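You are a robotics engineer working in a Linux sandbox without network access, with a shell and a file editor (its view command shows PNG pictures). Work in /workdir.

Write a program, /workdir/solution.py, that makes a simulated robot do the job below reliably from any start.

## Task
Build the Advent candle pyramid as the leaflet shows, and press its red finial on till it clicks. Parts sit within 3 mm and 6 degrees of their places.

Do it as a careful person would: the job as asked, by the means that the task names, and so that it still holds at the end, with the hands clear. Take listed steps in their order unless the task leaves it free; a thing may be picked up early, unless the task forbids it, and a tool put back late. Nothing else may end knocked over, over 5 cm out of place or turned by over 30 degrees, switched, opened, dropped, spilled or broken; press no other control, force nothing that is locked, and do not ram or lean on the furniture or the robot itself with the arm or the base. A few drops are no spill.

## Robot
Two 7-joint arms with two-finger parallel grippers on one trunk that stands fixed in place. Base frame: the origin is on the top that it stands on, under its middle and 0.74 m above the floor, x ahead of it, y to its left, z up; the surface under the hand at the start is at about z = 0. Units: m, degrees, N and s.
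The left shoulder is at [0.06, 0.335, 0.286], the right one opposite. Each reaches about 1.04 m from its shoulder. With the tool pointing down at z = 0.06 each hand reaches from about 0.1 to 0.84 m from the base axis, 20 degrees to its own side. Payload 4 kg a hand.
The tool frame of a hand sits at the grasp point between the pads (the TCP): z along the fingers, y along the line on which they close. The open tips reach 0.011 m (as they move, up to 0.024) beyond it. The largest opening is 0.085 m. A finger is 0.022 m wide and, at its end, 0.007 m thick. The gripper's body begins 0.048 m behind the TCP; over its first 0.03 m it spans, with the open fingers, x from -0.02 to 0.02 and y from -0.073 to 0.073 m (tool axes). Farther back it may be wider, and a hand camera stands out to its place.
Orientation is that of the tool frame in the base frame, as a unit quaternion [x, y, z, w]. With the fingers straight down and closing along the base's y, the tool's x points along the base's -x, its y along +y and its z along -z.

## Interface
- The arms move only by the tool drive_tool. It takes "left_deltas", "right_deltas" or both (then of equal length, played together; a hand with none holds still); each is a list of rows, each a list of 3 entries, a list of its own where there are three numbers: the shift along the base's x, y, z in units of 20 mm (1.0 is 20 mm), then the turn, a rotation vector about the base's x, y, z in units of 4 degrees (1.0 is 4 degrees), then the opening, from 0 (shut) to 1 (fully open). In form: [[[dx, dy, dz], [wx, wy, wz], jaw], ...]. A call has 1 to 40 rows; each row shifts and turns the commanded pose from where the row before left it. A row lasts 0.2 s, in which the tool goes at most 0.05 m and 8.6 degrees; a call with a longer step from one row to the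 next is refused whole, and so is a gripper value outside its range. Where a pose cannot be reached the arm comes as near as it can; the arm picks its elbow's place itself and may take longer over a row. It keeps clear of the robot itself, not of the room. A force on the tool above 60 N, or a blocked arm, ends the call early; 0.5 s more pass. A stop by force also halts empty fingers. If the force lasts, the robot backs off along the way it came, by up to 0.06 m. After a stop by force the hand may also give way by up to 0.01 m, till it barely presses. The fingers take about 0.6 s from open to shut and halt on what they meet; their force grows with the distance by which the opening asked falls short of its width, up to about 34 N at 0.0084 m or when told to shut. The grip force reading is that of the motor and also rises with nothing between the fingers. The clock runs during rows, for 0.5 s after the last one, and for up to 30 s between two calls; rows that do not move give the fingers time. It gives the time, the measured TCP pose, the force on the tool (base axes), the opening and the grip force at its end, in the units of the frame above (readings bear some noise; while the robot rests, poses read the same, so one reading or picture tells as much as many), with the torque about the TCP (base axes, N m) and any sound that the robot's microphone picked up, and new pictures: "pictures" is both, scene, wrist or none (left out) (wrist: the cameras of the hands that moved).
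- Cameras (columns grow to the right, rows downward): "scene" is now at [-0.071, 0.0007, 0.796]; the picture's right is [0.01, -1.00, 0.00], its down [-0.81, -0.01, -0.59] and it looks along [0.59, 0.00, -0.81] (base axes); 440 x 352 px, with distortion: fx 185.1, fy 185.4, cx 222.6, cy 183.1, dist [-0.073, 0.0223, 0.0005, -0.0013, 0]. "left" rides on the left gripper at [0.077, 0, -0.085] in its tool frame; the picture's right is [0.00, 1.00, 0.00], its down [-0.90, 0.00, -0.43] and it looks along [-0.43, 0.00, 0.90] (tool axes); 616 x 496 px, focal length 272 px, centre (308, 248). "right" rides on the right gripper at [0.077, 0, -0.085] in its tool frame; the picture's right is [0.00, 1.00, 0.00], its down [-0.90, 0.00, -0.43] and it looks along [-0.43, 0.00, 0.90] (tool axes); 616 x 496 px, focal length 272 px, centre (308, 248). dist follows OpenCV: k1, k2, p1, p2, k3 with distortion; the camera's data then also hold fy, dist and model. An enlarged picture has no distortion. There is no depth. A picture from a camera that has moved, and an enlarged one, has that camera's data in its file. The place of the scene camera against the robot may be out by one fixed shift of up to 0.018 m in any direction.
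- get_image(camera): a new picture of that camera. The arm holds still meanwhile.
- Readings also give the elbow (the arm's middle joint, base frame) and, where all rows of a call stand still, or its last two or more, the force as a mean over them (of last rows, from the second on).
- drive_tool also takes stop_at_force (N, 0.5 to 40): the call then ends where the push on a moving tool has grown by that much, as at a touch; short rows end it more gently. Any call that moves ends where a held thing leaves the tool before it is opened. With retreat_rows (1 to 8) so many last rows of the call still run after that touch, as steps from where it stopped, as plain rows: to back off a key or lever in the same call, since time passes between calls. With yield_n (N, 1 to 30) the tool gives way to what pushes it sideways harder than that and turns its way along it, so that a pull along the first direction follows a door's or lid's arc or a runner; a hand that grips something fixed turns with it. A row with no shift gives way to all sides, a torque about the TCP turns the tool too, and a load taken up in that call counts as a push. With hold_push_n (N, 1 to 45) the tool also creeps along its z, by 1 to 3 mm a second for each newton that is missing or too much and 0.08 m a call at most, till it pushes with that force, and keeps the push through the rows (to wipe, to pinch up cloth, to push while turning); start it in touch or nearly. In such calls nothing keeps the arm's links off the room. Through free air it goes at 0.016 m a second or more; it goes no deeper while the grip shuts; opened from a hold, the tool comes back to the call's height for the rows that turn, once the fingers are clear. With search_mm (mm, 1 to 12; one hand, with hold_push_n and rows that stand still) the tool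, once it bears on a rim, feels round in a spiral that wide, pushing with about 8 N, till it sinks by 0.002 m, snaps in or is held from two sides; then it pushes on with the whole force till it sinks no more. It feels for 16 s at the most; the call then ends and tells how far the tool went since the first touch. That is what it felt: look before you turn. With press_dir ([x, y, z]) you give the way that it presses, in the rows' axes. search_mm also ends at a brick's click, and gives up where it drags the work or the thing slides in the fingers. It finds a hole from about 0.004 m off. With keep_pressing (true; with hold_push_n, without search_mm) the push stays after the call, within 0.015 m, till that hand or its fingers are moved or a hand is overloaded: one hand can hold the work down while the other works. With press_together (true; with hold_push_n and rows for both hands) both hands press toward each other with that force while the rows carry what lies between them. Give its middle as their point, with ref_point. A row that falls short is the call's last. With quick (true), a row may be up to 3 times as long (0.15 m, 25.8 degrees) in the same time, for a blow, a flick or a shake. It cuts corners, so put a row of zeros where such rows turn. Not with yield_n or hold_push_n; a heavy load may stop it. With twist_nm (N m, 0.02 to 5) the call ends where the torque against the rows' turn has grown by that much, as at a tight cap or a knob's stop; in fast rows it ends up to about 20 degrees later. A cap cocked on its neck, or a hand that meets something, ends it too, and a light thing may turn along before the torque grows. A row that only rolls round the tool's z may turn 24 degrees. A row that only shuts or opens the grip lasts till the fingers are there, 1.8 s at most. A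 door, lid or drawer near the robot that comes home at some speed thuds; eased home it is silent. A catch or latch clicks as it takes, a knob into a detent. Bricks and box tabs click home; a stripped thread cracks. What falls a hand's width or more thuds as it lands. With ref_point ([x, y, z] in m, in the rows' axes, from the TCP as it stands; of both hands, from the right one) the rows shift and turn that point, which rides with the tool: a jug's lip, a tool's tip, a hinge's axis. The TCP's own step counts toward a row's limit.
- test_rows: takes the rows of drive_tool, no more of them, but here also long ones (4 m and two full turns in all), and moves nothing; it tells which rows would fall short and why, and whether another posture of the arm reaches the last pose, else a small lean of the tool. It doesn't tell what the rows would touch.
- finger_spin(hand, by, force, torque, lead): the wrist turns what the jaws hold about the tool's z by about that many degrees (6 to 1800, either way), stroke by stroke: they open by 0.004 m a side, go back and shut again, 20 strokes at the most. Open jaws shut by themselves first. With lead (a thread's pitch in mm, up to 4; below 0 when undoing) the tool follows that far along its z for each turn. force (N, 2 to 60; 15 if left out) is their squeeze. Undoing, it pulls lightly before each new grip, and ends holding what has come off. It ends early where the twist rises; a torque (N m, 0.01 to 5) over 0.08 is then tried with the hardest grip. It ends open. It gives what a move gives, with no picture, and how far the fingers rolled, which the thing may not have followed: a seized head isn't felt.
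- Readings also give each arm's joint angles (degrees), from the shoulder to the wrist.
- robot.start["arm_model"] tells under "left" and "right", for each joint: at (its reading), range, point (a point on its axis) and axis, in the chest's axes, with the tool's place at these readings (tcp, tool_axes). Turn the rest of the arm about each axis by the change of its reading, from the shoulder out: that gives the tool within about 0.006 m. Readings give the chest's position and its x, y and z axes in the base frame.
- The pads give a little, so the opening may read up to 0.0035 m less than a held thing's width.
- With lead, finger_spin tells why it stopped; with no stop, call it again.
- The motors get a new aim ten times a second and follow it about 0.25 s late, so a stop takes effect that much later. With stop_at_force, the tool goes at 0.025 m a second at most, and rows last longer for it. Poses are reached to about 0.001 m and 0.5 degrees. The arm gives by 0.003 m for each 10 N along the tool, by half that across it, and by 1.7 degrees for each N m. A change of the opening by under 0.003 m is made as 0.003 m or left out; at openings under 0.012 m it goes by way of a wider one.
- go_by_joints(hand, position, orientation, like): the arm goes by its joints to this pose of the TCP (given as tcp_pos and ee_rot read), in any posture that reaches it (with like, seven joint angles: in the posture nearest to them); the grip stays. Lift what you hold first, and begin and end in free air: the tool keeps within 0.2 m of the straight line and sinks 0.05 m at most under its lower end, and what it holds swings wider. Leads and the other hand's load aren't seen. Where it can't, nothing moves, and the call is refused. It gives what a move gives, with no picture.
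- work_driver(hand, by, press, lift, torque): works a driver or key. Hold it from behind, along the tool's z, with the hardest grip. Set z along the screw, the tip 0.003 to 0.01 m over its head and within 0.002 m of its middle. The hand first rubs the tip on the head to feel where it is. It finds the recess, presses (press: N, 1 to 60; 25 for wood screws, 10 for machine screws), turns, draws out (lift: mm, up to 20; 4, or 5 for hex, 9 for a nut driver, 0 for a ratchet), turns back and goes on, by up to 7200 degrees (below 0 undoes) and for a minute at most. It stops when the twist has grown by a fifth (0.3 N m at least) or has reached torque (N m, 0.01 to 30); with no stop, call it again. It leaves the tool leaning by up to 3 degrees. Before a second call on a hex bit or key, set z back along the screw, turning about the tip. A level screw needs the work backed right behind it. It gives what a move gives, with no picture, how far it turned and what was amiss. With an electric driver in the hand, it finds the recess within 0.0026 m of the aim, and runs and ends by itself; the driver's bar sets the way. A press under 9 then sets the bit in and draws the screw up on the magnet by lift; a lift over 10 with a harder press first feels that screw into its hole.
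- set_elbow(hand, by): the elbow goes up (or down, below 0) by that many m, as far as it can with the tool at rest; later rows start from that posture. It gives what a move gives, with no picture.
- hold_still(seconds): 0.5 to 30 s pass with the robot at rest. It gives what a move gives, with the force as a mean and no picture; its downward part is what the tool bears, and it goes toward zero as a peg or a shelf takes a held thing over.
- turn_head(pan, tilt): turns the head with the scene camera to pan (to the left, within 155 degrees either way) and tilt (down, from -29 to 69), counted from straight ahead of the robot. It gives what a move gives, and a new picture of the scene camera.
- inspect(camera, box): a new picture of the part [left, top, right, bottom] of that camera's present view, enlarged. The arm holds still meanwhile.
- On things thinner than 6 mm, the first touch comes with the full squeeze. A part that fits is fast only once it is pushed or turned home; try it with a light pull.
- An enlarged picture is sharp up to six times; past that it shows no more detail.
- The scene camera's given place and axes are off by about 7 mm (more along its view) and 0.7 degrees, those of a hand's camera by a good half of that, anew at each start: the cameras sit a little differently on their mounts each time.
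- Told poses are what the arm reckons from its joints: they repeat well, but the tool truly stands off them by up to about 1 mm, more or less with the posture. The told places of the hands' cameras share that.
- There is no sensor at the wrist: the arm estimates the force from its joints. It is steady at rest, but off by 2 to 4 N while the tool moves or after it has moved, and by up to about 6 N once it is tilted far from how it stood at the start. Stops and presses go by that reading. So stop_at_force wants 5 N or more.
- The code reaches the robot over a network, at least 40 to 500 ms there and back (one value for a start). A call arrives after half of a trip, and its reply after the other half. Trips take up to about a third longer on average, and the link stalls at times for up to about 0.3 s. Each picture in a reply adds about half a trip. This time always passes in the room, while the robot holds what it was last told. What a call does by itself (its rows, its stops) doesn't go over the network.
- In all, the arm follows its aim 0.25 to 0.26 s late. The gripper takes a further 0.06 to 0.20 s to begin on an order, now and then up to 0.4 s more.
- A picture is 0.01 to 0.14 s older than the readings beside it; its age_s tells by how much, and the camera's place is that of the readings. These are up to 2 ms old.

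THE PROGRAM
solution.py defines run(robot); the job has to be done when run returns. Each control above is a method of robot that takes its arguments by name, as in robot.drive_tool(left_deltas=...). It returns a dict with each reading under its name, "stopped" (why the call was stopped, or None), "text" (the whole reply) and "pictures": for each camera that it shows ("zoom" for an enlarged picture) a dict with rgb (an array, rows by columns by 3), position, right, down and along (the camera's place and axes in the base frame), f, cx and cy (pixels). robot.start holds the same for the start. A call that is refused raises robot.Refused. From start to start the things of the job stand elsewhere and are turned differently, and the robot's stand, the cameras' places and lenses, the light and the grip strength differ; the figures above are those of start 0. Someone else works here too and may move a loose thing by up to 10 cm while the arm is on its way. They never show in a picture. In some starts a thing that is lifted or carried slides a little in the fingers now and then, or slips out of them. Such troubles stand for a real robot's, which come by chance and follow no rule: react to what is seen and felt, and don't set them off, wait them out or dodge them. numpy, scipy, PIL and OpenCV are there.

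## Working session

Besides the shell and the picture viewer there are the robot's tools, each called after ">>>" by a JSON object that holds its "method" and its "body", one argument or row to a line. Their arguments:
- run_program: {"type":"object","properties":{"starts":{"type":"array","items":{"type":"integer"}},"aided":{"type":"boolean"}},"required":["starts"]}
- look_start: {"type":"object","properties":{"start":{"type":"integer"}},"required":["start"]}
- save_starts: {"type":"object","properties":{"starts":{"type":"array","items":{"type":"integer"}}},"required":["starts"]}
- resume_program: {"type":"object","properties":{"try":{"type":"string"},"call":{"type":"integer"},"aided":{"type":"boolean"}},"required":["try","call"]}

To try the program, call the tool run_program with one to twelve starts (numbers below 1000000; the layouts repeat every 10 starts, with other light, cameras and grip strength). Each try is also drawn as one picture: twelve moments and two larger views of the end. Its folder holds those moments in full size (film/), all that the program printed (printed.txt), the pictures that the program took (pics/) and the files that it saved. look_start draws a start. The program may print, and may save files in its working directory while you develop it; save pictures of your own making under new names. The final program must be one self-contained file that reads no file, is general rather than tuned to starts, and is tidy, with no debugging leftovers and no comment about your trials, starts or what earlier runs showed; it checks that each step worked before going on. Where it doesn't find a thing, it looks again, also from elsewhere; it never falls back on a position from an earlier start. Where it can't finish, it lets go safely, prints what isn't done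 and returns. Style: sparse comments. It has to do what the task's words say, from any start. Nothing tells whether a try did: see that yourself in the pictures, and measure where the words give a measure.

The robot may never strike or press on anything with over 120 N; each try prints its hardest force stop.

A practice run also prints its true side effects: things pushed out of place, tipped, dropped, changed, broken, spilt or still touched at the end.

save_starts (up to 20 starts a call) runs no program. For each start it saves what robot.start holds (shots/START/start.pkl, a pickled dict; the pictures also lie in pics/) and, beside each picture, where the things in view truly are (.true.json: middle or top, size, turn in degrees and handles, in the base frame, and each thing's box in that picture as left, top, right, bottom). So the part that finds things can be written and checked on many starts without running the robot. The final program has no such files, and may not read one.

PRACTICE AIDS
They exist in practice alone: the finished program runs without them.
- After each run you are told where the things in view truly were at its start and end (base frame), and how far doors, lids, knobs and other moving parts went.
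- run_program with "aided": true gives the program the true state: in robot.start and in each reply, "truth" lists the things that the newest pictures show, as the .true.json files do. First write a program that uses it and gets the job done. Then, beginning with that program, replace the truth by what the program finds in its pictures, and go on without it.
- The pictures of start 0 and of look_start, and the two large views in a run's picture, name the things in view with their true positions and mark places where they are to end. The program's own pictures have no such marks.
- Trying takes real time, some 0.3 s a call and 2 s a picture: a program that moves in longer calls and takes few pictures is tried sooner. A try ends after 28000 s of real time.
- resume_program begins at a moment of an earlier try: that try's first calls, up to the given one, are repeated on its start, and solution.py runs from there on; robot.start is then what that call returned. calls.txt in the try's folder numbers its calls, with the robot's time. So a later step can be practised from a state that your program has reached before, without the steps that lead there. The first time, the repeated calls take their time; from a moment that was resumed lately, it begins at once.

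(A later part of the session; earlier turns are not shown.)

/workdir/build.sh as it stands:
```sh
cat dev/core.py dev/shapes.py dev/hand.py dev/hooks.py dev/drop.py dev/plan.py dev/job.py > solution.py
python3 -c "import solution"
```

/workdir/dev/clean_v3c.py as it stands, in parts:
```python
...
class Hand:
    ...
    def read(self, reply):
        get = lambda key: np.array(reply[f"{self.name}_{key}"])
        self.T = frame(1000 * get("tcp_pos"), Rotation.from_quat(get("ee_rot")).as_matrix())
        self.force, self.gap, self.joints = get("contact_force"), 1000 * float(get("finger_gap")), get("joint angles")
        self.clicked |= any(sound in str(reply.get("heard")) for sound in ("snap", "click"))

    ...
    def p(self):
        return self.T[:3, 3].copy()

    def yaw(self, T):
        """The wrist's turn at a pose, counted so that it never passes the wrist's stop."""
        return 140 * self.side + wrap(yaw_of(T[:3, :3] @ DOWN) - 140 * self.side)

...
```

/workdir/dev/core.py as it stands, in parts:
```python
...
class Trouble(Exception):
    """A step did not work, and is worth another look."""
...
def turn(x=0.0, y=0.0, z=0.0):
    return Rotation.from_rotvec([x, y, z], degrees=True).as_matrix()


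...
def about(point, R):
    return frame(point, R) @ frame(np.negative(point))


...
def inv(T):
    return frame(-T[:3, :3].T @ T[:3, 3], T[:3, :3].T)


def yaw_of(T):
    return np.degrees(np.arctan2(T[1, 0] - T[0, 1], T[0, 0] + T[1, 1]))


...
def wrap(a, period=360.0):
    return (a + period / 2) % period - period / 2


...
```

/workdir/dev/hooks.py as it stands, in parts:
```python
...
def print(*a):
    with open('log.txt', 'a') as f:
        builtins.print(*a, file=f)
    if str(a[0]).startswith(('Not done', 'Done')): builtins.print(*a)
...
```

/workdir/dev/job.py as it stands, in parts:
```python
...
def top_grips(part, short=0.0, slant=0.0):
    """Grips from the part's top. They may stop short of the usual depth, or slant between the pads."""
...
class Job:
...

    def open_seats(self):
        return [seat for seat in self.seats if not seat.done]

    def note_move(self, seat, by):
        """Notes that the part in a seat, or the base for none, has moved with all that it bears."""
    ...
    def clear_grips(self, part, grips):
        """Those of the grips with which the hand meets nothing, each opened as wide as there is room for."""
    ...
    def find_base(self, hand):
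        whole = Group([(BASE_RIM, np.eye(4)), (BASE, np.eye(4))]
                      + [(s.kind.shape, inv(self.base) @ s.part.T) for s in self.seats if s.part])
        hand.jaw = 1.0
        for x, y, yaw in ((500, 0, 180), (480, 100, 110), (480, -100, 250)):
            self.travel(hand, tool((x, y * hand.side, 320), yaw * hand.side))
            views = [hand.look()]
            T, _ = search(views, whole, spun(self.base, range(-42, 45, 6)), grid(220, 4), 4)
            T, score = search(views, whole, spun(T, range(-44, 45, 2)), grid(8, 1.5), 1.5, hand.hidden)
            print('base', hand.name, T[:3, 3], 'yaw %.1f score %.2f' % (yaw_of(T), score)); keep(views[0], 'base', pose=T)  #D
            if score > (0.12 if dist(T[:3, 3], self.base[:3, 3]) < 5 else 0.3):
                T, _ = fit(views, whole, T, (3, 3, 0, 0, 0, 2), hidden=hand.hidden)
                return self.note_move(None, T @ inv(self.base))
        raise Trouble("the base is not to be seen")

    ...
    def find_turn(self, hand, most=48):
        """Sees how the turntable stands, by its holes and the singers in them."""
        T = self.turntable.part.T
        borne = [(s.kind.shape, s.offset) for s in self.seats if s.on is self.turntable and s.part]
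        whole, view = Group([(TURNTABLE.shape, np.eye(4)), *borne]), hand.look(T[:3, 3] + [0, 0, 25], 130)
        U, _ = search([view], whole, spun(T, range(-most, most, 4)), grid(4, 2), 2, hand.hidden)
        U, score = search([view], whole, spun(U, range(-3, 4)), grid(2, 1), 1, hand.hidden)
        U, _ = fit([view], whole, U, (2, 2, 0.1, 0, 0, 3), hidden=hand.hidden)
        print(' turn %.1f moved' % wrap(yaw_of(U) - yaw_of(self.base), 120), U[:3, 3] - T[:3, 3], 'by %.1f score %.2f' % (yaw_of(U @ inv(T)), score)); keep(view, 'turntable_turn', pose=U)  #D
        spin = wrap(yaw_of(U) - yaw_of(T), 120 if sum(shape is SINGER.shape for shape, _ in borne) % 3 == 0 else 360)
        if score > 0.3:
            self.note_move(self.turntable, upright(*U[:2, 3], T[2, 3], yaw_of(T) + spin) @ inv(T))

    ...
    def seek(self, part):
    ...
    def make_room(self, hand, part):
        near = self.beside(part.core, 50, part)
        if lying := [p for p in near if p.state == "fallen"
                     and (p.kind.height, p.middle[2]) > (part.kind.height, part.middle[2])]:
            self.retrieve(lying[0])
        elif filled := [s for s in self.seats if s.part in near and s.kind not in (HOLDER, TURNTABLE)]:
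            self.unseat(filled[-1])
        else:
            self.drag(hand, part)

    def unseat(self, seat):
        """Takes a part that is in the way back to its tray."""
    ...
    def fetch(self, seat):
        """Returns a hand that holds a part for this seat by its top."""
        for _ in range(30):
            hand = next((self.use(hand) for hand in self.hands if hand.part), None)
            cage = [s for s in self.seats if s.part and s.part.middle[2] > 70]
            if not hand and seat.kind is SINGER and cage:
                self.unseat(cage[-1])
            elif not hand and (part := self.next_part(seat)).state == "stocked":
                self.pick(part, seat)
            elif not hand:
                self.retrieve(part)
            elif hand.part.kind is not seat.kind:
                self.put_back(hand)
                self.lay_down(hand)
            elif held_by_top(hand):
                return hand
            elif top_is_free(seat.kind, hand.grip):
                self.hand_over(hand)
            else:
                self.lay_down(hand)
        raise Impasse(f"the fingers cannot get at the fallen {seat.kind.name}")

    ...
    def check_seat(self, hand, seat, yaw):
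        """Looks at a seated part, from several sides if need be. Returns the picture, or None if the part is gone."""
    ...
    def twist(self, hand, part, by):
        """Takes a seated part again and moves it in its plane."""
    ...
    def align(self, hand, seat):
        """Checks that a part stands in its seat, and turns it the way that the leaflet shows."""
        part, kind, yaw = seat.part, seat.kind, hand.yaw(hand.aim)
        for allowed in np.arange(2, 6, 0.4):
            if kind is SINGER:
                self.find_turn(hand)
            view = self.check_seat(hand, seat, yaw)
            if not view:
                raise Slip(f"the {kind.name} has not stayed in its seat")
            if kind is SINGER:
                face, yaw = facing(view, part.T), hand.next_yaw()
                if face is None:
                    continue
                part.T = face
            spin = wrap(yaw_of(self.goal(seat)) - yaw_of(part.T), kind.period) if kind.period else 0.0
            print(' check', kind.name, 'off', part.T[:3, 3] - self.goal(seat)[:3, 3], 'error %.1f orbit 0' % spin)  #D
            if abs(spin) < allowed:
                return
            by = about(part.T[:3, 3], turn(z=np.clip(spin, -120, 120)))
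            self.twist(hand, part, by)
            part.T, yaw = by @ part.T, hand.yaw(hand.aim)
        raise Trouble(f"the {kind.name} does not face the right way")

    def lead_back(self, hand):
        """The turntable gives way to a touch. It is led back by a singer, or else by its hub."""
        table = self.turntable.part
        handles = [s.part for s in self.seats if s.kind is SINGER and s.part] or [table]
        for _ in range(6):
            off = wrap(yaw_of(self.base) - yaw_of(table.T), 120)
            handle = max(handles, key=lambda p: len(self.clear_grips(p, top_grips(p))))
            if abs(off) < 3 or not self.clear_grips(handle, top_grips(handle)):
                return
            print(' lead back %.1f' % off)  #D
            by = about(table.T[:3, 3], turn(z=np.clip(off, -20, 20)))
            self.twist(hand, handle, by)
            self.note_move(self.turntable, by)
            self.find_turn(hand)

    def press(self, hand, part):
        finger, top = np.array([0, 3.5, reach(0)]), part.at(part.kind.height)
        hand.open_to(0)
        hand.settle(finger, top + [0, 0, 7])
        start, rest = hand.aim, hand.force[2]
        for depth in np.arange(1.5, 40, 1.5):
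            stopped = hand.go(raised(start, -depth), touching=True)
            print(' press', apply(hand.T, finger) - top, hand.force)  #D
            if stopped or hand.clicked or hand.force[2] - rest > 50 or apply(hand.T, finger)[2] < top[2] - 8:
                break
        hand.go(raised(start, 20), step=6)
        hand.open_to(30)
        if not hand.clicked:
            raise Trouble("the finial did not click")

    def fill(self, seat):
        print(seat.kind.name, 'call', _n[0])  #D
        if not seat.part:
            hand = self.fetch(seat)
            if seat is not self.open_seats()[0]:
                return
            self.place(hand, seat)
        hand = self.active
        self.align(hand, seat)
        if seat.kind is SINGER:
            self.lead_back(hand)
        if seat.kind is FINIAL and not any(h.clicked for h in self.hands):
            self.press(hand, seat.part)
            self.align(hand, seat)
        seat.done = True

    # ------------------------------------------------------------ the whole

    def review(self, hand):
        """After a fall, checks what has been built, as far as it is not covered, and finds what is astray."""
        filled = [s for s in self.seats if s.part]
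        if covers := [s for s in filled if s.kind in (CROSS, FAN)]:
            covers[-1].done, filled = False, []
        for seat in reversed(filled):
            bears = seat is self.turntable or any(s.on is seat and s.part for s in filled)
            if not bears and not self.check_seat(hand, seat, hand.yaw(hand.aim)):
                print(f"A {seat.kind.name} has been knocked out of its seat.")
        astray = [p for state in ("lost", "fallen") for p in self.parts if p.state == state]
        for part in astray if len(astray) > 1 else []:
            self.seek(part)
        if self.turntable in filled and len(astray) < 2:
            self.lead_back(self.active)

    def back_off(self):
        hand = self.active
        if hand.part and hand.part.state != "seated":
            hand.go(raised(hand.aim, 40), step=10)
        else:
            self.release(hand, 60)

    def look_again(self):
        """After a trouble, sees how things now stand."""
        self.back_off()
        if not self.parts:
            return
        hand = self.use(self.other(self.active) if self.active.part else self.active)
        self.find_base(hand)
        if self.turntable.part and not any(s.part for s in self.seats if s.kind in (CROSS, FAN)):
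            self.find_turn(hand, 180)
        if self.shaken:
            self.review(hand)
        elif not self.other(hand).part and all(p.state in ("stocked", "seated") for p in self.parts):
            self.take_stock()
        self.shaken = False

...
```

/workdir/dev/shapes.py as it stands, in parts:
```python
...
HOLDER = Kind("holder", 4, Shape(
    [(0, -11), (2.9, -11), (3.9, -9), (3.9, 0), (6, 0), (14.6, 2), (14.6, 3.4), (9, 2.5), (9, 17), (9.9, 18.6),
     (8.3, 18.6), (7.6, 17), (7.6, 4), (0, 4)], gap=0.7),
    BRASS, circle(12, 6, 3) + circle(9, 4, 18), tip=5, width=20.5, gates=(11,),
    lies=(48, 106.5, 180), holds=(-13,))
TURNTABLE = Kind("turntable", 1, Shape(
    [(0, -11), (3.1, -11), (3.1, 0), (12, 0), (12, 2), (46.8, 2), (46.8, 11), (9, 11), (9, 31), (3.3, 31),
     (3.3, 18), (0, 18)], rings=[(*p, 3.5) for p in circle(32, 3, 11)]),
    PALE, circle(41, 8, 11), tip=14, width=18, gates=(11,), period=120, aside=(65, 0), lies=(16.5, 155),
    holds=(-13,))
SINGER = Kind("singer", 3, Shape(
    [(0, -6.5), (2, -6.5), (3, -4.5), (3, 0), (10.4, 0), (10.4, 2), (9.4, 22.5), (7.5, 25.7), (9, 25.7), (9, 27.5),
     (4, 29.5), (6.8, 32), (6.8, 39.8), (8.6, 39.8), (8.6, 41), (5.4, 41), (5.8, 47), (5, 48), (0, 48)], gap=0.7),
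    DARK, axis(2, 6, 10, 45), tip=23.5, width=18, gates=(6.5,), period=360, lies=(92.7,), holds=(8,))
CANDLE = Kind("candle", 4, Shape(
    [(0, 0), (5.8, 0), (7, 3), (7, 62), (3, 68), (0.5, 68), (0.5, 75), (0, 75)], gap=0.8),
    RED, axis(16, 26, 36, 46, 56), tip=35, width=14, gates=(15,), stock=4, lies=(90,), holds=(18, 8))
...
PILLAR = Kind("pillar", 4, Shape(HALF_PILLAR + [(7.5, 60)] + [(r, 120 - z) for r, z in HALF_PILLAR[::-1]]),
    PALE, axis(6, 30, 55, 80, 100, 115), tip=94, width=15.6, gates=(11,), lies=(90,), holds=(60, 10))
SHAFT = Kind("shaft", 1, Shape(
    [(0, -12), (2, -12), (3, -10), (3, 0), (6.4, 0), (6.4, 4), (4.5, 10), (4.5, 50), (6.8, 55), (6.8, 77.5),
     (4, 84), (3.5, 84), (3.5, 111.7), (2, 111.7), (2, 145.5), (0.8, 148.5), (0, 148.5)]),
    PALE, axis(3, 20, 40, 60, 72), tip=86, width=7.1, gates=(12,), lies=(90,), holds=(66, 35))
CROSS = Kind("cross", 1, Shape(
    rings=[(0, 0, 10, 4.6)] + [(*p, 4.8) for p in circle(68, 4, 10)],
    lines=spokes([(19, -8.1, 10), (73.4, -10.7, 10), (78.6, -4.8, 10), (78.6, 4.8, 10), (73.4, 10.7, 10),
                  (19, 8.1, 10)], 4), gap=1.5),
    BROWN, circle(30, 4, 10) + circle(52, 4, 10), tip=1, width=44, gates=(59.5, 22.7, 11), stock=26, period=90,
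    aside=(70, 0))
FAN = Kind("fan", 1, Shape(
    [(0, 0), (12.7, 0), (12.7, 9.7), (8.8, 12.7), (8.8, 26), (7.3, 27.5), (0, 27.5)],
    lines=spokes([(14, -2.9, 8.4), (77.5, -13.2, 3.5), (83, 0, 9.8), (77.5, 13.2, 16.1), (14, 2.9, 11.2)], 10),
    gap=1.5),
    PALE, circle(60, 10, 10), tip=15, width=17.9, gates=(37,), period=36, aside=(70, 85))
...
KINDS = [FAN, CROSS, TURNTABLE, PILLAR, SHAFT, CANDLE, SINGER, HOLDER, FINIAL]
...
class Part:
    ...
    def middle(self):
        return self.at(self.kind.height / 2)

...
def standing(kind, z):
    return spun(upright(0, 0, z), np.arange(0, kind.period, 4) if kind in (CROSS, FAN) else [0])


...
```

```bash
cd /workdir && python3 - <<'E'
s=open('dev/job.py').read()
def rep(old,new,count=1):
    global s
    assert s.count(old)==count,(s.count(old),old)
    s=s.replace(old,new)
old=s[s.index('    def lead_back(self'):s.index('    def press(self')]
new='''    def lead_back(self):
        """The turntable gives way to a touch. It is led back by a singer."""
        table, singers = self.turntable.part, [s.part for s in self.filled(SINGER)]
        for allowed in np.arange(3, 5, 0.15):
            off = wrap(yaw_of(self.base) - yaw_of(table.T), 120)
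            if abs(off) < allowed:
                return
            print(' lead back %.1f' % off)  #D
            by = about(table.T[:3, 3], turn(z=np.clip(off, -20, 20)))
            handle = max(singers, key=lambda p: len(self.clear_grips(p, top_grips(p))))
            if (cage := self.filled(PILLAR, SHAFT)) and not self.clear_grips(handle, top_grips(handle)):
                self.unseat(cage[-1])
                continue
            self.twist(self.active, handle, by)
            self.note_move(self.turntable, by)
            self.find_turn(self.active)
        raise Trouble("the turntable does not stay as it is turned")

'''
s=s.replace(old,new)
rep('''    def open_seats(self):''','''    def filled(self, *kinds):
        return [seat for seat in self.seats if seat.part and seat.kind in kinds]

    def open_seats(self):''')
rep('''        if seat.kind is SINGER:
            self.lead_back(hand)
''','''        if seat.on is self.turntable:
            self.lead_back()
''')
rep('''            if kind is SINGER:
                self.find_turn(hand)
''','''            if seat.on is self.turntable:
                self.find_turn(hand)
''')
rep("        seat.done = True\n","        seat.done = seat.part is not None\n")
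rep('''            cage = [s for s in self.seats if s.part and s.part.middle[2] > 70]
            if not hand and seat.kind is SINGER and cage:
''','''            if not hand and seat.kind is SINGER and (cage := self.filled(PILLAR, SHAFT, CROSS, FAN)):
''')
rep('''[s for s in self.seats if s.part in near and s.kind not in (HOLDER, TURNTABLE)]:
            self.unseat(filled[-1])''','''[s for s in self.filled(SINGER, CANDLE, PILLAR, SHAFT, CROSS, FAN) if s.part in near]:
            self.unseat(standing[-1])''')
rep("        elif filled := [s for","        elif standing := [s for")
s=s.replace("elif standing :=","elif seats :=").replace("self.unseat(standing[-1])","self.unseat(seats[-1])")
old=s[s.index('    def review(self'):s.index('    def back_off(self')]
new='''    def review(self, hand):
        """After a fall, checks what has been built, as far as it is not covered, and finds what is astray."""
        filled = self.filled(*KINDS)
        for seat in [] if self.filled(CROSS) else reversed(filled):
            bears = seat is self.turntable or any(s.on is seat and s.part for s in filled)
            if not bears and not self.check_seat(hand, seat, hand.yaw(hand.aim)):
                print(f"A {seat.kind.name} has been knocked out of its seat.")
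        for seat in self.filled(SHAFT, CROSS, FAN)[-1:]:
            seat.done = False
        for part in [p for state in ("lost", "fallen") for p in self.parts if p.state == state]:
            self.seek(part)

'''
s=s.replace(old,new)
rep("if self.turntable.part and not any(s.part for s in self.seats if s.kind in (CROSS, FAN)):","if self.turntable.part and not self.filled(CROSS):")
rep('''[(s.kind.shape, inv(self.base) @ s.part.T) for s in self.seats if s.part])''','''[(s.kind.shape, inv(self.base) @ s.part.T) for s in self.filled(*KINDS)])''')
rep('''        borne = [(s.kind.shape, s.offset) for s in self.seats if s.on is self.turntable and s.part]
''','''        borne = [(s.kind.shape, s.offset) for s in self.filled(SINGER, SHAFT)]
''')
rep("120 if sum(shape is SINGER.shape for shape, _ in borne) % 3 == 0 else 360)","360 if len(self.filled(SINGER)) % 3 else 120)")
open('dev/job.py','w').write(s)
E
cat > dev/plan.py <<'E'
SALT = 3
PLAN = lambda seed, rng: ([{19, 9}, {19, 16}, {17, 8}, {15, 19}, {14, 18}, {17, 19}, {18, 6}, {13, 17}, {18}, {16, 10}, {2, 7}, {4, 5}][seed % 12], 20)
WHERE = lambda rng: rng.uniform(0.0, 1)
E
sh build.sh; grep -n "DROP\|def drop" dev/drop.py | head -3
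```

```text
17:    def drop(robot, name, kw):
29:        print('DROP', hand.part.kind.name, 'row', k, np.array(r[hand.name + '_tcp_pos']) * 1000)
31:    DROP.append(drop)
```

```bash
cd /workdir && cat dev/plan.py && wc -l solution.py dev/*.py && ls runs | tail -20
```

```text
SALT = 3
PLAN = lambda seed, rng: ([{19, 9}, {19, 16}, {17, 8}, {15, 19}, {14, 18}, {17, 19}, {18, 6}, {13, 17}, {18}, {16, 10}, {2, 7}, {4, 5}][seed % 12], 20)
WHERE = lambda rng: rng.uniform(0.0, 1)
  1674 solution.py
    63 dev/ba.py
    21 dev/bias.py
    20 dev/calls.py
  1515 dev/clean_v3c.py
   348 dev/core.py
    34 dev/drop.py
   199 dev/hand.py
   117 dev/hand_v1.py
    29 dev/hooks.py
    10 dev/j.py
   810 dev/job.py
   273 dev/job_v1.py
   524 dev/job_v2a.py
   575 dev/job_v2b.py
   744 dev/job_v3a.py
   754 dev/job_v3b.py
   754 dev/job_v3c.py
   788 dev/job_v3d.py
    46 dev/lib0.py
    15 dev/mosaic.py
     3 dev/plan.py
     3 dev/plan_drops4.py
     3 dev/plan_singles.py
    27 dev/rect.py
   251 dev/shapes.py
    19 dev/show.py
     7 dev/showf.py
    17 dev/slides.py
    25 dev/stats.py
    37 dev/story.py
    33 dev/t_ex.py
    13 dev/t_flip.py
    24 dev/t_grip3.py
    20 dev/t_paint.py
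    11 dev/t_pm.py
    21 dev/t_roll.py
    14 dev/t_seek.py
    22 dev/t_slide.py
    20 dev/t_slide2.py
    13 dev/t_survey.py
    12 dev/t_sym.py
    27 dev/t_tray.py
    11 dev/t_tt.py
    14 dev/tile.py
    44 dev/tools.py
   847 dev/v1_full.py
 10851 total
028_start3
028_start4
028_start5
028_start6
028_start7
028_start8
028_start9
029_start410
029_start411
029_start412
030_start500
030_start501
030_start502
030_start503
030_start504
030_start505
030_start506
030_start507
030_start508
030_start509
```

```bash
cd /workdir && cat dev/job.py
```

```text
# ---------------------------------------------------------------- grips

@dataclass(eq=False)
class Grip:
    """A pose of the tool, the height on the part at which it grips, and the part's width there."""
    T: np.ndarray
    z: float
    width: float
    play: float = 13.0
    drawback: float = 0.0


def top_grips(part, short=0.0, slant=0.0):
    """Grips from the part's top. They may stop short of the usual depth, or slant between the pads."""
    kind = part.kind
    z = kind.tip + short + 11 * abs(np.sin(np.radians(slant)))
    hold = frame((0, 0, z), turn(y=slant)) @ frame((0, 0, reach(kind.width)), DOWN)
    spins = range(45, 360, 90) if kind is CROSS else range(0, 360, 15)
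    return [Grip(T @ hold, z, kind.width, drawback=short + abs(slant) / 4) for T in spun(part.T, spins)]


def side_grips(part):
    kind, grips = part.kind, []
    depths = [10.5] if tilt_of(part.T) > 135 else [7, 4.5, 2]
    for z in {*kind.holds, *np.arange(5, kind.height - 10, 12)}:
        width = kind.girth(z)
        for depth, yaw, slant in product(depths, (0, 180), (0, -20, 20, -40, 40)):
            T = tool(part.at(z), bearing(part.T[:3, 2]) + yaw) @ frame(R=turn(y=slant))
            T = backed(T, reach(width) - depth)
            if width < 60 and T[:3, 2] @ part.T[:3, 2] > -0.77:
                drawback = abs(slant) / 4 + 10 * (z not in kind.holds) + 20 * (not top_is_free(kind, inv(T) @ part.T))
                grips.append(Grip(T, z, width, drawback=drawback))
    return grips


def covered_to(grip):
    """Up to what height the fingers cover a part that sits so between them."""
    return apply(inv(grip), list(product((-11, 11), [0], (4, 24))))[:, 2].max()


def top_is_free(kind, grip):
    return grip[2, 2] > -0.2 and covered_to(grip) < max(kind.tip, 8)


def held_by_top(hand):
    return hand.grip[2, 2] < -0.85


def hover(kind, T):
    return backed(T, max(kind.height - kind.tip + 15, 45))


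def clear_height(boxes, T, cloud):
    T = raised(T, max(0, BASE_TOP + 15 - lowest(boxes, T)))
    while clearance(boxes, T, cloud) < 14:
        T = raised(T, 8)
    return T[2, 3]


def over(hand, T, parts):
    """The pose, raised till the hand and its load are higher than all these parts."""
    top = max((p.cloud[:, 2].max() for p in parts), default=0) + 10
    return raised(T, max(0, top - lowest(hand.boxes(), T)))


# ---------------------------------------------------------------- the job

class Job:
    def __init__(self, robot):
        self.troubles = (Trouble, robot.Refused)
        self.hands = [Hand(robot, "left"), Hand(robot, "right")]
        self.active, self.shaken = self.hands[0], False
        self.base, self.trays, self.parts, self.seats = upright(480, 0, BASE_TOP), {}, [], leaflet()
        self.turntable = next(seat for seat in self.seats if seat.kind is TURNTABLE)

    # ------------------------------------------------------------ what is where

    def known(self, without=None):
        gone = [without] + [hand.part for hand in self.hands]
        return [p for p in self.parts if p.state != "lost" and p not in gone]

    def cloud(self, without=None):
        return np.concatenate([np.zeros((0, 3))] + [p.cloud for p in self.known(without)])

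    def beside(self, X, within, without=None):
        """The parts that come so close to these points, seen from above."""
        return [p for p in self.known(without) if cdist(p.cloud[:, :2], X[:, :2]).min() < within]

    def headroom(self, X):
        """How high the lowest of these points is above the table, the trays and the base."""
        ground = BASE_TOP * (np.hypot(*apply(inv(self.base), X)[:, :2].T) < 101)
        for T, size in self.trays.values():
            ground = np.maximum(ground, TRAY_TOP * np.all(np.abs(apply(inv(T), X)[:, :2]) < np.add(size, 1), 1))
        return (X[:, 2] - ground).min()

    def room(self, part, X):
        """How far these points are, seen from above, from the other parts and from the steps that they lie beside."""
        things = [self.cloud(part)]
        if X[:, 2].min() < TRAY_TOP:
            things += [apply(self.base, circle(100, 100, 0))]
            things += [apply(T, rectangle(*size).cloud) for T, size in self.trays.values()]
        return cdist(X[:, :2], np.concatenate(things)[:, :2]).min(1)

    def goal(self, seat):
        T = self.base if not seat.on else seat.on.part.T if seat.on.part else self.goal(seat.on)
        return upright(*T[:3, 3], yaw_of(T)) @ seat.offset

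    def filled(self, *kinds):
        return [seat for seat in self.seats if seat.part and seat.kind in kinds]

    def open_seats(self):
        return [seat for seat in self.seats if not seat.done]

    def note_move(self, seat, by):
        """Notes that the part in a seat, or the base for none, has moved with all that it bears."""
        if seat:
            seat.part.T = by @ seat.part.T
        else:
            self.base = by @ self.base
        for borne in self.seats:
            if borne.on is seat and borne.part:
                self.note_move(borne, by)

    # ------------------------------------------------------------ moving about

    def travel(self, hand, goal):
        """Rises till the way is clear, crosses over while turning, and comes down."""
        if lean_of(goal) < 10 and hand.joints[5] < 0:
            hand.unwind()
        boxes, cloud = hand.boxes(), self.cloud()
        for _ in range(2):
            way = hand.way_to(goal)
            z = maximum_filter1d([clear_height(boxes, T, cloud) for T in way], 3)
            z = np.minimum(np.maximum.accumulate(z), np.maximum.accumulate(z[::-1])[::-1])
            if hand.go(*[raised(T, h - T[2, 3]) for T, h in zip(way, z)], goal):
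                break
            if dist(hand.p, goal[:3, 3]) < 4:
                return
        raise Trouble(f"the {hand.name} hand did not get to {goal[:3, 3].round()}")

    def park(self, hand):
        rest = tool((450, 400 * hand.side, 300), 120 * hand.side)
        if dist(hand.p, rest[:3, 3]) > 10:
            self.travel(hand, rest)

    def other(self, hand):
        return self.hands[hand is self.hands[0]]

    def use(self, hand):
        self.park(self.other(hand))
        self.active = hand
        return hand

    def hand_for(self, spot):
        return self.use(self.hands[int(spot[1] < 0)])

    def choose(self, hand, grips, part):
        """Of these grips, one that the arm reaches and that leaves the most room round the hand."""
        cloud = self.cloud(part)

        def cost(grip):
            boxes = hand_boxes(grip.width + grip.play)
            room = min(clearance(boxes, grip.T, cloud[cloud[:, 2] > lowest(boxes, grip.T)]), 14) + grip.play
            return grip.drawback + abs(hand.yaw(grip.T) - 180 * hand.side) / 40 + lean_of(grip.T) / 10 - room

        for grip in sorted((g for g in grips if hand.can_turn_to(g.T)), key=cost):
            if lean_of(grip.T) < 10 or hand.can_reach(grip.T):
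                b = hand_boxes(grip.width + grip.play); print(' chose z %.0f play %.0f drawback %.0f room %.1f' % (grip.z, grip.play, grip.drawback, clearance(b, grip.T, cloud[cloud[:, 2] > lowest(b, grip.T)])))  #D
                return grip
        raise Trouble(f"the {hand.name} hand has no way to the {part.kind.name}")

    def clear_grips(self, part, grips):
        """Those of the grips with which the hand meets nothing, each opened as wide as there is room for."""
        cloud = self.cloud(part)

        def is_clear(grip):
            boxes = hand_boxes(grip.width + grip.play)
            return (self.headroom(corners(boxes, grip.T)) > 0.5 and clearance(boxes[4:], grip.T, part.cloud) > 1
                    and all(clearance(boxes, backed(grip.T, back), cloud) > 1 for back in (0, 25, 50)))

        tries = ([grip, replace(grip, play=6.0)] for grip in grips if lean_of(grip.T) < 50)
        return [grip for widths in tries if (grip := next(filter(is_clear, widths), None))]

    # ------------------------------------------------------------ finding things

    def find_base(self, hand):
        whole = Group([(BASE_RIM, np.eye(4)), (BASE, np.eye(4))]
                      + [(s.kind.shape, inv(self.base) @ s.part.T) for s in self.filled(*KINDS)])
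        hand.jaw = 1.0
        for x, y, yaw in ((500, 0, 180), (480, 100, 110), (480, -100, 250)):
            self.travel(hand, tool((x, y * hand.side, 320), yaw * hand.side))
            views = [hand.look()]
            T, _ = search(views, whole, spun(self.base, range(-42, 45, 6)), grid(220, 4), 4)
            T, score = search(views, whole, spun(T, range(-44, 45, 2)), grid(8, 1.5), 1.5, hand.hidden)
            print('base', hand.name, T[:3, 3], 'yaw %.1f score %.2f' % (yaw_of(T), score)); keep(views[0], 'base', pose=T)  #D
            if score > (0.12 if dist(T[:3, 3], self.base[:3, 3]) < 5 else 0.3):
                T, _ = fit(views, whole, T, (3, 3, 0, 0, 0, 2), hidden=hand.hidden)
                return self.note_move(None, T @ inv(self.base))
        raise Trouble("the base is not to be seen")

    def calibrate(self, hand):
        """Finds how the camera truly sits on the hand, from the base's holes seen from several sides."""
        self.find_base(self.use(hand))
        seen = []

        def misfit(x):
            T, mount, out = upright(x[6], x[7], BASE_TOP, x[8]), screw(x), []
            for view, spot, uv in seen:
                view.T, X = view.told @ mount, apply(T, spot)
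                out.append((view.project(X) - uv) / view.scale(X))
            return np.append(out, x[:6] * [0.03, 0.03, 0.03, 0.3, 0.3, 0.3])

        for yaw, rise, back, aside in ((225, 150, 0, 0), (260, 100, 50, 0), (180, 190, 0, 60), (180, 90, 50, 0),
                                       (135, 170, 30, -60), (90, 110, 50, 0), (45, 190, 0, 0)):
            yaw *= hand.side
            self.travel(hand, tool(self.base[:3, 3] + [*(polar(back, yaw) + polar(aside, yaw + 90)), rise], yaw))
            view = hand.look(self.base[:3, 3], 190)
            T, _ = search([view], BASE, spun(self.base, (-2, 0, 2)), grid(20, 1.5), 1.5, hand.hidden)
            T, _ = fit([view], BASE, T, (9, 9, 9, 2, 2, 5), hidden=hand.hidden)
            for *spot, r in BASE_HOLES:
                U, share = fit([view], hole(r), T @ frame(spot), (1, 1, 0, 0, 0, 0), (1.0, 0.8), hand.hidden)
                uv = view.project(U[:3, 3])
                if share > 0.55 and view.shows(uv, 15):
                    seen.append((view, spot, uv))
            guess = [0] * 6 + [*self.base[:2, 3], yaw_of(self.base)]
            best = least_squares(misfit, guess, loss="soft_l1", f_scale=0.2)
            hand.mount, self.base = screw(best.x), upright(*best.x[6:8], BASE_TOP, best.x[8])
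        print('cal', hand.name, len(seen), best.x.round(2), best.fun.std().round(3))  #D
        hand.calibrated = len(seen) >= 12 and best.fun.std() < 0.5
        if not hand.calibrated:
            hand.mount = np.eye(4)
            raise Trouble(f"the {hand.name} camera's views of the base do not agree")

    def survey(self, hand, aside):
        """Finds the tray on this hand's side. Returns what seems to stand on it."""
        s, hand.jaw = hand.side, 1.0
        self.travel(hand, tool((480, 315 * s, 370), 90 * s))
        views, poses = [hand.look()], spun(upright(470, 315 * s, TRAY_TOP), range(-30, 31, 2))
        trays = [(*search(views, rectangle(*size), poses, grid(150, 4), 4), size) for size in TRAY_SIZES]
        T, score, size = max(trays, key=lambda tray: tray[1])
        for yaw in (90 * s, 270 * s):
            self.travel(hand, tool((*(T[:2, 3] + polar(25, yaw) + polar(aside, yaw + 90)), 300), yaw))
            views.append(hand.look())
        T, _ = fit(views, rectangle(*size), T, (4, 4, 0, 0, 0, 2), (5, 3, 2), hand.hidden)
        self.trays[s] = T, size
        print('tray', T[:3, 3], 'yaw %.1f score %.2f' % (yaw_of(T), score), size); [keep(v, 'tray_%s%d' % (hand.name, k), pose=T, size=size) for k, v in enumerate(views)]  #D
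        return [(score, part) for kind in KINDS for score, part in
                sweep(views[1:], kind, standing(kind, kind.stock), T[:2, 3], (170, 170), 4 if kind.wide else 2)
                if np.all(np.abs(apply(inv(T), part.at(0))[:2]) < size)]

    def take_stock(self):
        """Finds the parts that wait on the trays."""
        kept = [p for p in self.parts if p.state != "stocked"]
        for aside in (-40, 55, 10):
            sightings = [s for hand in (self.active, self.other(self.active))
                         for s in self.survey(self.use(hand), aside)]
            self.parts = list(kept)
            for score, part in sorted(sightings, key=lambda s: -s[0]):
                kind = part.kind
                free = all(dist(part.T[:2, 3], p.T[:2, 3]) > max(kind.radius, p.kind.radius) + 5 for p in self.parts)
                if score > 0.36 and free and sum(p.kind is kind for p in self.parts) < kind.count:
                    self.parts.append(part)
            print('found', len(self.parts), ' '.join('%s %.2f' % (p.kind.name[:3], s) for s, p in sorted(sightings, key=lambda s: -s[0]) if p in self.parts), '| false', ' '.join(['%s %.2f' % (p.kind.name[:3], s) for s, p in sorted(sightings, key=lambda s: -s[0]) if all(dist(p.T[:2, 3], q.T[:2, 3]) > max(p.kind.radius, q.kind.radius) + 5 for q in self.parts)][:3]))  #D
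            if len(self.parts) == len(self.seats):
                break

    def measure(self, hand, part, radius=7):
        """Looks at a standing part and corrects its pose. Returns the picture, or None if the part is not there."""
        kind, view = part.kind, hand.look_at(part, radius + 4)
        yaws = {TURNTABLE: range(-60, 60, 3), CROSS: range(-6, 7), FAN: range(-18, 18)}.get(kind, [0])
        T, score = search([view], kind.shape, spun(part.T, yaws), grid(radius, 1), 1, hand.hidden)
        T, _ = fit([view], kind.shape, T, (3, 3, 0.1, 0.1, 0.1, 3 * kind.wide), hidden=hand.hidden)
        print(' measure', kind.name, T[:3, 3], 'moved', T[:3, 3] - part.T[:3, 3], 'yaw %.1f score %.2f share %.2f' % (yaw_of(T), score, _)); keep(view, kind.name + '_measure', pose=T, tool=hand.T, gap=hand.gap)  #D
        if score < 0.33:
            return None
        part.T = upright(*T[:2, 3], part.T[2, 3], yaw_of(T))
        return view

    def find_mark(self, hand, seat, T, mark):
        view = hand.look(T[:3, 3], 190 if mark is POSTS else 50)
        yaws = range(-3, 4) if mark is POSTS else [0]
        U, score = search([view], mark, spun(T, yaws), grid(6, 0.7), 0.7, hand.hidden)
        U, _ = fit([view], mark, U, (3, 3, 0.1, 0, 0, 3 if mark is POSTS else 0), hidden=hand.hidden)
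        print(' seat yaw %.0f' % hand.yaw(hand.T), U[:3, 3], 'moved', U[:3, 3] - T[:3, 3], 'score %.2f share %.2f' % (score, _)); keep(view, seat.kind.name + '_seat', pose=U, tool=hand.T, gap=hand.gap, grip=hand.grip, mark=[k for k, v in globals().items() if v is mark])  #D
        if score < 0.33:
            raise Trouble(f"the seat of the {seat.kind.name} is not where it was")
        return U
< truncated lines 290-499 >
...rotvec(T[:3, :3] @ part.T[:3, :3].T), 'score %.2f share %.2f' % (score, _)); [keep(v, kind.name + '_offered%d' % k, pose=T, before=part.T) for k, v in enumerate(views)]  #D
        if score < 0.25:
            return self.lay_down(giver)
        part.T = T
        self.grasp(taker, part, top_grip())
        self.release(giver, 80)

    # ------------------------------------------------------------ handling parts

    def grasp(self, hand, part, grip):
        T = grip.T @ frame((0, -hand.middle, 0))
        near, hand.jaw = backed(T, 12), (grip.width + grip.play) / 85
        hand.go(backed(T, (T[:3, 3] - hand.p) @ T[:3, 2]), near, step=20)
        hand.settle(np.zeros(3), near[:3, 3])
        hand.feel(12 * T[:3, 2], 4)
        if dist(hand.p, T[:3, 3]) > 3:
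            raise Trouble(f"the fingers met something beside the {part.kind.name}")
        hand.open_to(0)
        print(' closed yaw %.0f lean %.0f gap %.1f' % (hand.yaw(T), lean_of(T), hand.gap), hand.force, 'off', hand.p - T[:3, 3])  #D
        if abs(hand.gap - grip.width) > 4 or hand.gap < 3.5:
            raise Trouble(f"the fingers did not close on the {part.kind.name}")
        hand.take(part, grip.z)

    def seize(self, hand, part, grip):
        hand.jaw = (grip.width + grip.play) / 85
        self.travel(hand, backed(grip.T, 50))
        self.grasp(hand, part, grip)

    def release(self, hand, back):
        hand.part = None
        hand.open_to(hand.gap + 12)
        hand.go(backed(hand.aim, back), step=12)

    def pick(self, part, seat):
        hand, kind = self.hand_for(part.middle), part.kind
        grip = self.choose(hand, top_grips(part), part)
        hand.jaw, above = (grip.width + grip.play) / 85, hover(kind, grip.T)
        near = [p for p in self.parts if p.state == "stocked" and dist(p.T[:2, 3], part.T[:2, 3]) < 200]
        self.travel(hand, over(hand, above, near))
        view = self.measure(hand, part)
        if view and hand.p[2] > above[2, 3] + 10:
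            hand.go(above, step=25)
            view = self.measure(hand, part)
        if not view:
            raise Trouble(f"the {kind.name} is not where it was")
        part.home, grips = part.T, top_grips(part)
        if kind is SINGER and (face := facing(view, part.T)) is not None:
            part.T = face
            grips = [g for g in grips if hand.can_turn_to(self.goal(seat) @ inv(face) @ g.T)]
        self.grasp(hand, part, self.choose(hand, grips, part))
        hand.go(raised(hand.aim, 20), step=7)

    def next_part(self, seat):
        """The part to take up for a seat: one that lies over it, else one that has fallen, else the nearest."""
        goal = self.goal(seat)
        if all(p.state == "seated" for p in self.parts if p.kind is seat.kind):
            self.parts.append(Part(seat.kind, goal, state="lost"))
        lying = [p for p in self.beside(goal[None, :3, 3], seat.kind.radius + 15) if p.state == "fallen"]
        return min(lying or (p for p in self.parts if p.kind is seat.kind and p.state != "seated"),
                   key=lambda p: (p.state == "stocked", dist(p.T[:2, 3], goal[:2, 3])))

    def fetch(self, seat):
        """Returns a hand that holds a part for this seat by its top."""
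        for _ in range(30):
            hand = next((self.use(hand) for hand in self.hands if hand.part), None)
            if not hand and seat.kind is SINGER and (cage := self.filled(PILLAR, SHAFT, CROSS, FAN)):
                self.unseat(cage[-1])
            elif not hand and (part := self.next_part(seat)).state == "stocked":
                self.pick(part, seat)
            elif not hand:
                self.retrieve(part)
            elif hand.part.kind is not seat.kind:
                self.put_back(hand)
                self.lay_down(hand)
            elif held_by_top(hand):
                return hand
            elif top_is_free(seat.kind, hand.grip):
                self.hand_over(hand)
            else:
                self.lay_down(hand)
        raise Impasse(f"the fingers cannot get at the fallen {seat.kind.name}")

    def pose_for(self, hand, goal):
        """The pose of the tool that sets the held part at a goal, if need be turned another way."""
        kind = hand.part.kind
        exact, turned = ([Grip(T @ inv(hand.grip), kind.tip, kind.width) for T in spun(goal, np.arange(0, 360, step))]
                         for step in (kind.period or 15, 15))
        return self.choose(hand, exact if any(hand.can_turn_to(g.T) for g in exact) else turned, hand.part).T

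    def place(self, hand, seat):
        part, kind, goal = hand.part, seat.kind, self.goal(seat)
        pose = self.pose_for(hand, goal)
        spin = inv(goal) @ pose @ hand.grip
        above = raised(pose, max(50, kind.gates[0] + 20))
        aside = above @ frame((-kind.aside[0], kind.aside[1] * hand.side, 0))
        self.travel(hand, over(hand, aside, [p for p in self.parts if p.state == "seated"]))
        goal = self.find_mark(hand, seat, goal, seat.mark)
        if hand.p[2] > aside[2, 3] + 10 and not kind.wide:
            hand.go(aside, step=25)
            goal = self.find_mark(hand, seat, goal, seat.mark)
        centres = [goal[:3, 3]] * len(kind.gates)
        if kind is CROSS:
            collar = raised(np.eye(4), kind.gates[1])
            centres[:2] = [(inv(collar) @ self.find_mark(hand, seat, collar @ goal, SPINDLE))[:3, 3]] * 2
        if kind.wide:
            hand.go(raised(above, hand.p[2] - above[2, 3]), step=25)
        self.check_grip(hand)
        hand.go(raised(goal @ spin @ inv(hand.grip), kind.gates[0] + 10), step=15)
        self.insert(hand, (goal @ spin)[:3, :3], centres)
        part.T, part.state, seat.part = goal @ spin, "seated", part
        self.release(hand, max(kind.height - kind.tip + 15, 45))

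    def insert(self, hand, R, centres):
        """Lowers the held part onto its seat. Where it catches, it is lifted, looked at and tried a little aside."""
        kind = hand.part.kind
        ends = [gate + 3 for gate in kind.gates[1:]] + [-1.5]
        for k, (centre, gate, end) in enumerate(zip(centres, kind.gates, ends)):
            for aside in [(0, 0, 0)] * 2 + circle(1.2, 6, 0) + circle(2.4, 0 if k else 10, 0):
                foot, spot = hand.grip[:3, 3], centre + aside + [0, 0, gate + 3]
                if k == 0:
                    hand.settle(foot, spot)
                elif dist(apply(hand.T, foot)[:2], spot[:2]) > 0.7:
                    hand.bring(foot, spot, touching=True)
                start, before = hand.aim, apply(hand.T, foot) - centre
                stopped = hand.feel((0, 0, end - before[2]))
                print(' insert gate', gate, before, '->', apply(hand.T, foot) - centre, hand.force, bool(stopped))  #D
                if apply(hand.T, foot)[2] - centre[2] < max(end, 0) + (5 if kind is FINIAL else 2.5):
                    break
                hand.go(start, step=4, touching=k > 0)
                self.check_grip(hand)
                held = hand.aim @ hand.grip
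                if np.linalg.norm(rotvec(R @ held[:3, :3].T)) > 1.5:
                    hand.go(frame(held[:3, 3], R) @ inv(hand.grip), touching=k > 0)
            else:
                raise Trouble(f"the {kind.name} did not go in")

    def check_seat(self, hand, seat, yaw):
        """Looks at a seated part, from several sides if need be. Returns the picture, or None if the part is gone."""
        part, kind = seat.part, seat.kind
        for _ in range(3):
            T = hover(kind, tool(part.at(kind.tip + reach(kind.width)), yaw))
            if dist(hand.p, T[:3, 3]) > 10 or abs(wrap(hand.yaw(hand.aim) - yaw)) > 5:
                self.travel(hand, raised(T, clear_height(hand.boxes(), T, self.cloud()) - T[2, 3]))
            if view := self.measure(hand, part, 5):
                return view
            yaw = hand.next_yaw()
        part.state, seat.part, seat.done = "fallen", None, False

    def twist(self, hand, part, by):
        """Takes a seated part again and moves it in its plane."""
        grips = [g for g in top_grips(part)
                 if hand.can_turn_to(by @ g.T) and abs(hand.yaw(by @ g.T) - hand.yaw(g.T)) < 150]
        grip = self.choose(hand, self.clear_grips(part, grips), part)
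        self.seize(hand, part, grip)
        if part.kind.wide:
            self.check_grip(hand)
        T = by @ part.T @ inv(hand.grip)
        hand.go(frame((*T[:2, 3], hand.aim[2, 3]), turn(z=yaw_of(T @ inv(hand.aim))) @ hand.aim[:3, :3]), touching=True)
        hand.part = None
        hand.open_to(grip.width + grip.play)
        hand.go(hover(part.kind, hand.aim), step=12)

    def align(self, hand, seat):
        """Checks that a part stands in its seat, and turns it the way that the leaflet shows."""
        part, kind, yaw = seat.part, seat.kind, hand.yaw(hand.aim)
        for allowed in np.arange(2, 6, 0.4):
            if seat.on is self.turntable:
                self.find_turn(hand)
            view = self.check_seat(hand, seat, yaw)
            if not view:
                raise Slip(f"the {kind.name} has not stayed in its seat")
            if kind is SINGER:
                face, yaw = facing(view, part.T), hand.next_yaw()
                if face is None:
                    continue
                part.T = face
            spin = wrap(yaw_of(self.goal(seat)) - yaw_of(part.T), kind.period) if kind.period else 0.0
            print(' check', kind.name, 'off', part.T[:3, 3] - self.goal(seat)[:3, 3], 'error %.1f orbit 0' % spin)  #D
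            if abs(spin) < allowed:
                return
            by = about(part.T[:3, 3], turn(z=np.clip(spin, -120, 120)))
            self.twist(hand, part, by)
            part.T, yaw = by @ part.T, hand.yaw(hand.aim)
        raise Trouble(f"the {kind.name} does not face the right way")

    def lead_back(self):
        """The turntable gives way to a touch. It is led back by a singer."""
        table, singers = self.turntable.part, [s.part for s in self.filled(SINGER)]
        for allowed in np.arange(3, 5, 0.15):
            off = wrap(yaw_of(self.base) - yaw_of(table.T), 120)
            if abs(off) < allowed:
                return
            print(' lead back %.1f' % off)  #D
            by = about(table.T[:3, 3], turn(z=np.clip(off, -20, 20)))
            handle = max(singers, key=lambda p: len(self.clear_grips(p, top_grips(p))))
            if (cage := self.filled(PILLAR, SHAFT)) and not self.clear_grips(handle, top_grips(handle)):
                self.unseat(cage[-1])
                continue
            self.twist(self.active, handle, by)
            self.note_move(self.turntable, by)
            self.find_turn(self.active)
        raise Trouble("the turntable does not stay as it is turned")

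    def press(self, hand, part):
        finger, top = np.array([0, 3.5, reach(0)]), part.at(part.kind.height)
        hand.open_to(0)
        hand.settle(finger, top + [0, 0, 7])
        start, rest = hand.aim, hand.force[2]
        for depth in np.arange(1.5, 40, 1.5):
            stopped = hand.go(raised(start, -depth), touching=True)
            print(' press', apply(hand.T, finger) - top, hand.force)  #D
            if stopped or hand.clicked or hand.force[2] - rest > 50 or apply(hand.T, finger)[2] < top[2] - 8:
                break
        hand.go(raised(start, 20), step=6)
        hand.open_to(30)
        if not hand.clicked:
            raise Trouble("the finial did not click")

    def fill(self, seat):
        print(seat.kind.name, 'call', _n[0])  #D
        if not seat.part:
            hand = self.fetch(seat)
            if seat is not self.open_seats()[0]:
                return
            self.place(hand, seat)
        hand = self.active
        self.align(hand, seat)
        if seat.on is self.turntable:
            self.lead_back()
        if seat.kind is FINIAL and not any(h.clicked for h in self.hands):
            self.press(hand, seat.part)
            self.align(hand, seat)
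        seat.done = seat.part is not None

    # ------------------------------------------------------------ the whole

    def review(self, hand):
        """After a fall, checks what has been built, as far as it is not covered, and finds what is astray."""
        filled = self.filled(*KINDS)
        for seat in [] if self.filled(CROSS) else reversed(filled):
            bears = seat is self.turntable or any(s.on is seat and s.part for s in filled)
            if not bears and not self.check_seat(hand, seat, hand.yaw(hand.aim)):
                print(f"A {seat.kind.name} has been knocked out of its seat.")
        for seat in self.filled(SHAFT, CROSS, FAN)[-1:]:
            seat.done = False
        for part in [p for state in ("lost", "fallen") for p in self.parts if p.state == state]:
            self.seek(part)

    def back_off(self):
        hand = self.active
        if hand.part and hand.part.state != "seated":
            hand.go(raised(hand.aim, 40), step=10)
        else:
            self.release(hand, 60)

    def look_again(self):
        """After a trouble, sees how things now stand."""
        self.back_off()
        if not self.parts:
            return
        hand = self.use(self.other(self.active) if self.active.part else self.active)
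        self.find_base(hand)
        if self.turntable.part and not self.filled(CROSS):
            self.find_turn(hand, 180)
        if self.shaken:
            self.review(hand)
        elif not self.other(hand).part and all(p.state in ("stocked", "seated") for p in self.parts):
            self.take_stock()
        self.shaken = False

    def advance(self):
        for hand in self.hands:
            if not hand.calibrated:
                self.calibrate(hand)
        if not self.parts:
            self.take_stock()
        while seats := self.open_seats():
            self.fill(seats[0])

    def build(self):
        for attempt in range(20):
            try:
                if attempt:
                    self.look_again()
                return self.advance()
            except self.troubles as trouble:
                print("Trouble:", trouble)
                self.shaken |= isinstance(trouble, Slip)
        raise Impasse("too many troubles")

    def stand_clear(self):
        """Sets down what the hands still hold, and takes them away."""
        hands = self.active, self.other(self.active)
        for step in [self.back_off] + [partial(s, hand) for hand in hands
                                       for s in (self.put_back, self.lay_down, self.park)]:
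            try:
                step()
            except self.troubles as trouble:
                print("Trouble:", trouble)


def run(robot):
    robot = spy(robot)  #D
    job = Job(robot)
    attach(job)  #D
    try:
        job.build()
        print("Done: the pyramid stands and its finial has clicked.")
    except Impasse as impasse:
        print(f"Not done, as {impasse}. Still to be set:", ", ".join(s.kind.name for s in job.open_seats()))
    finally:
        job.stand_clear()
```

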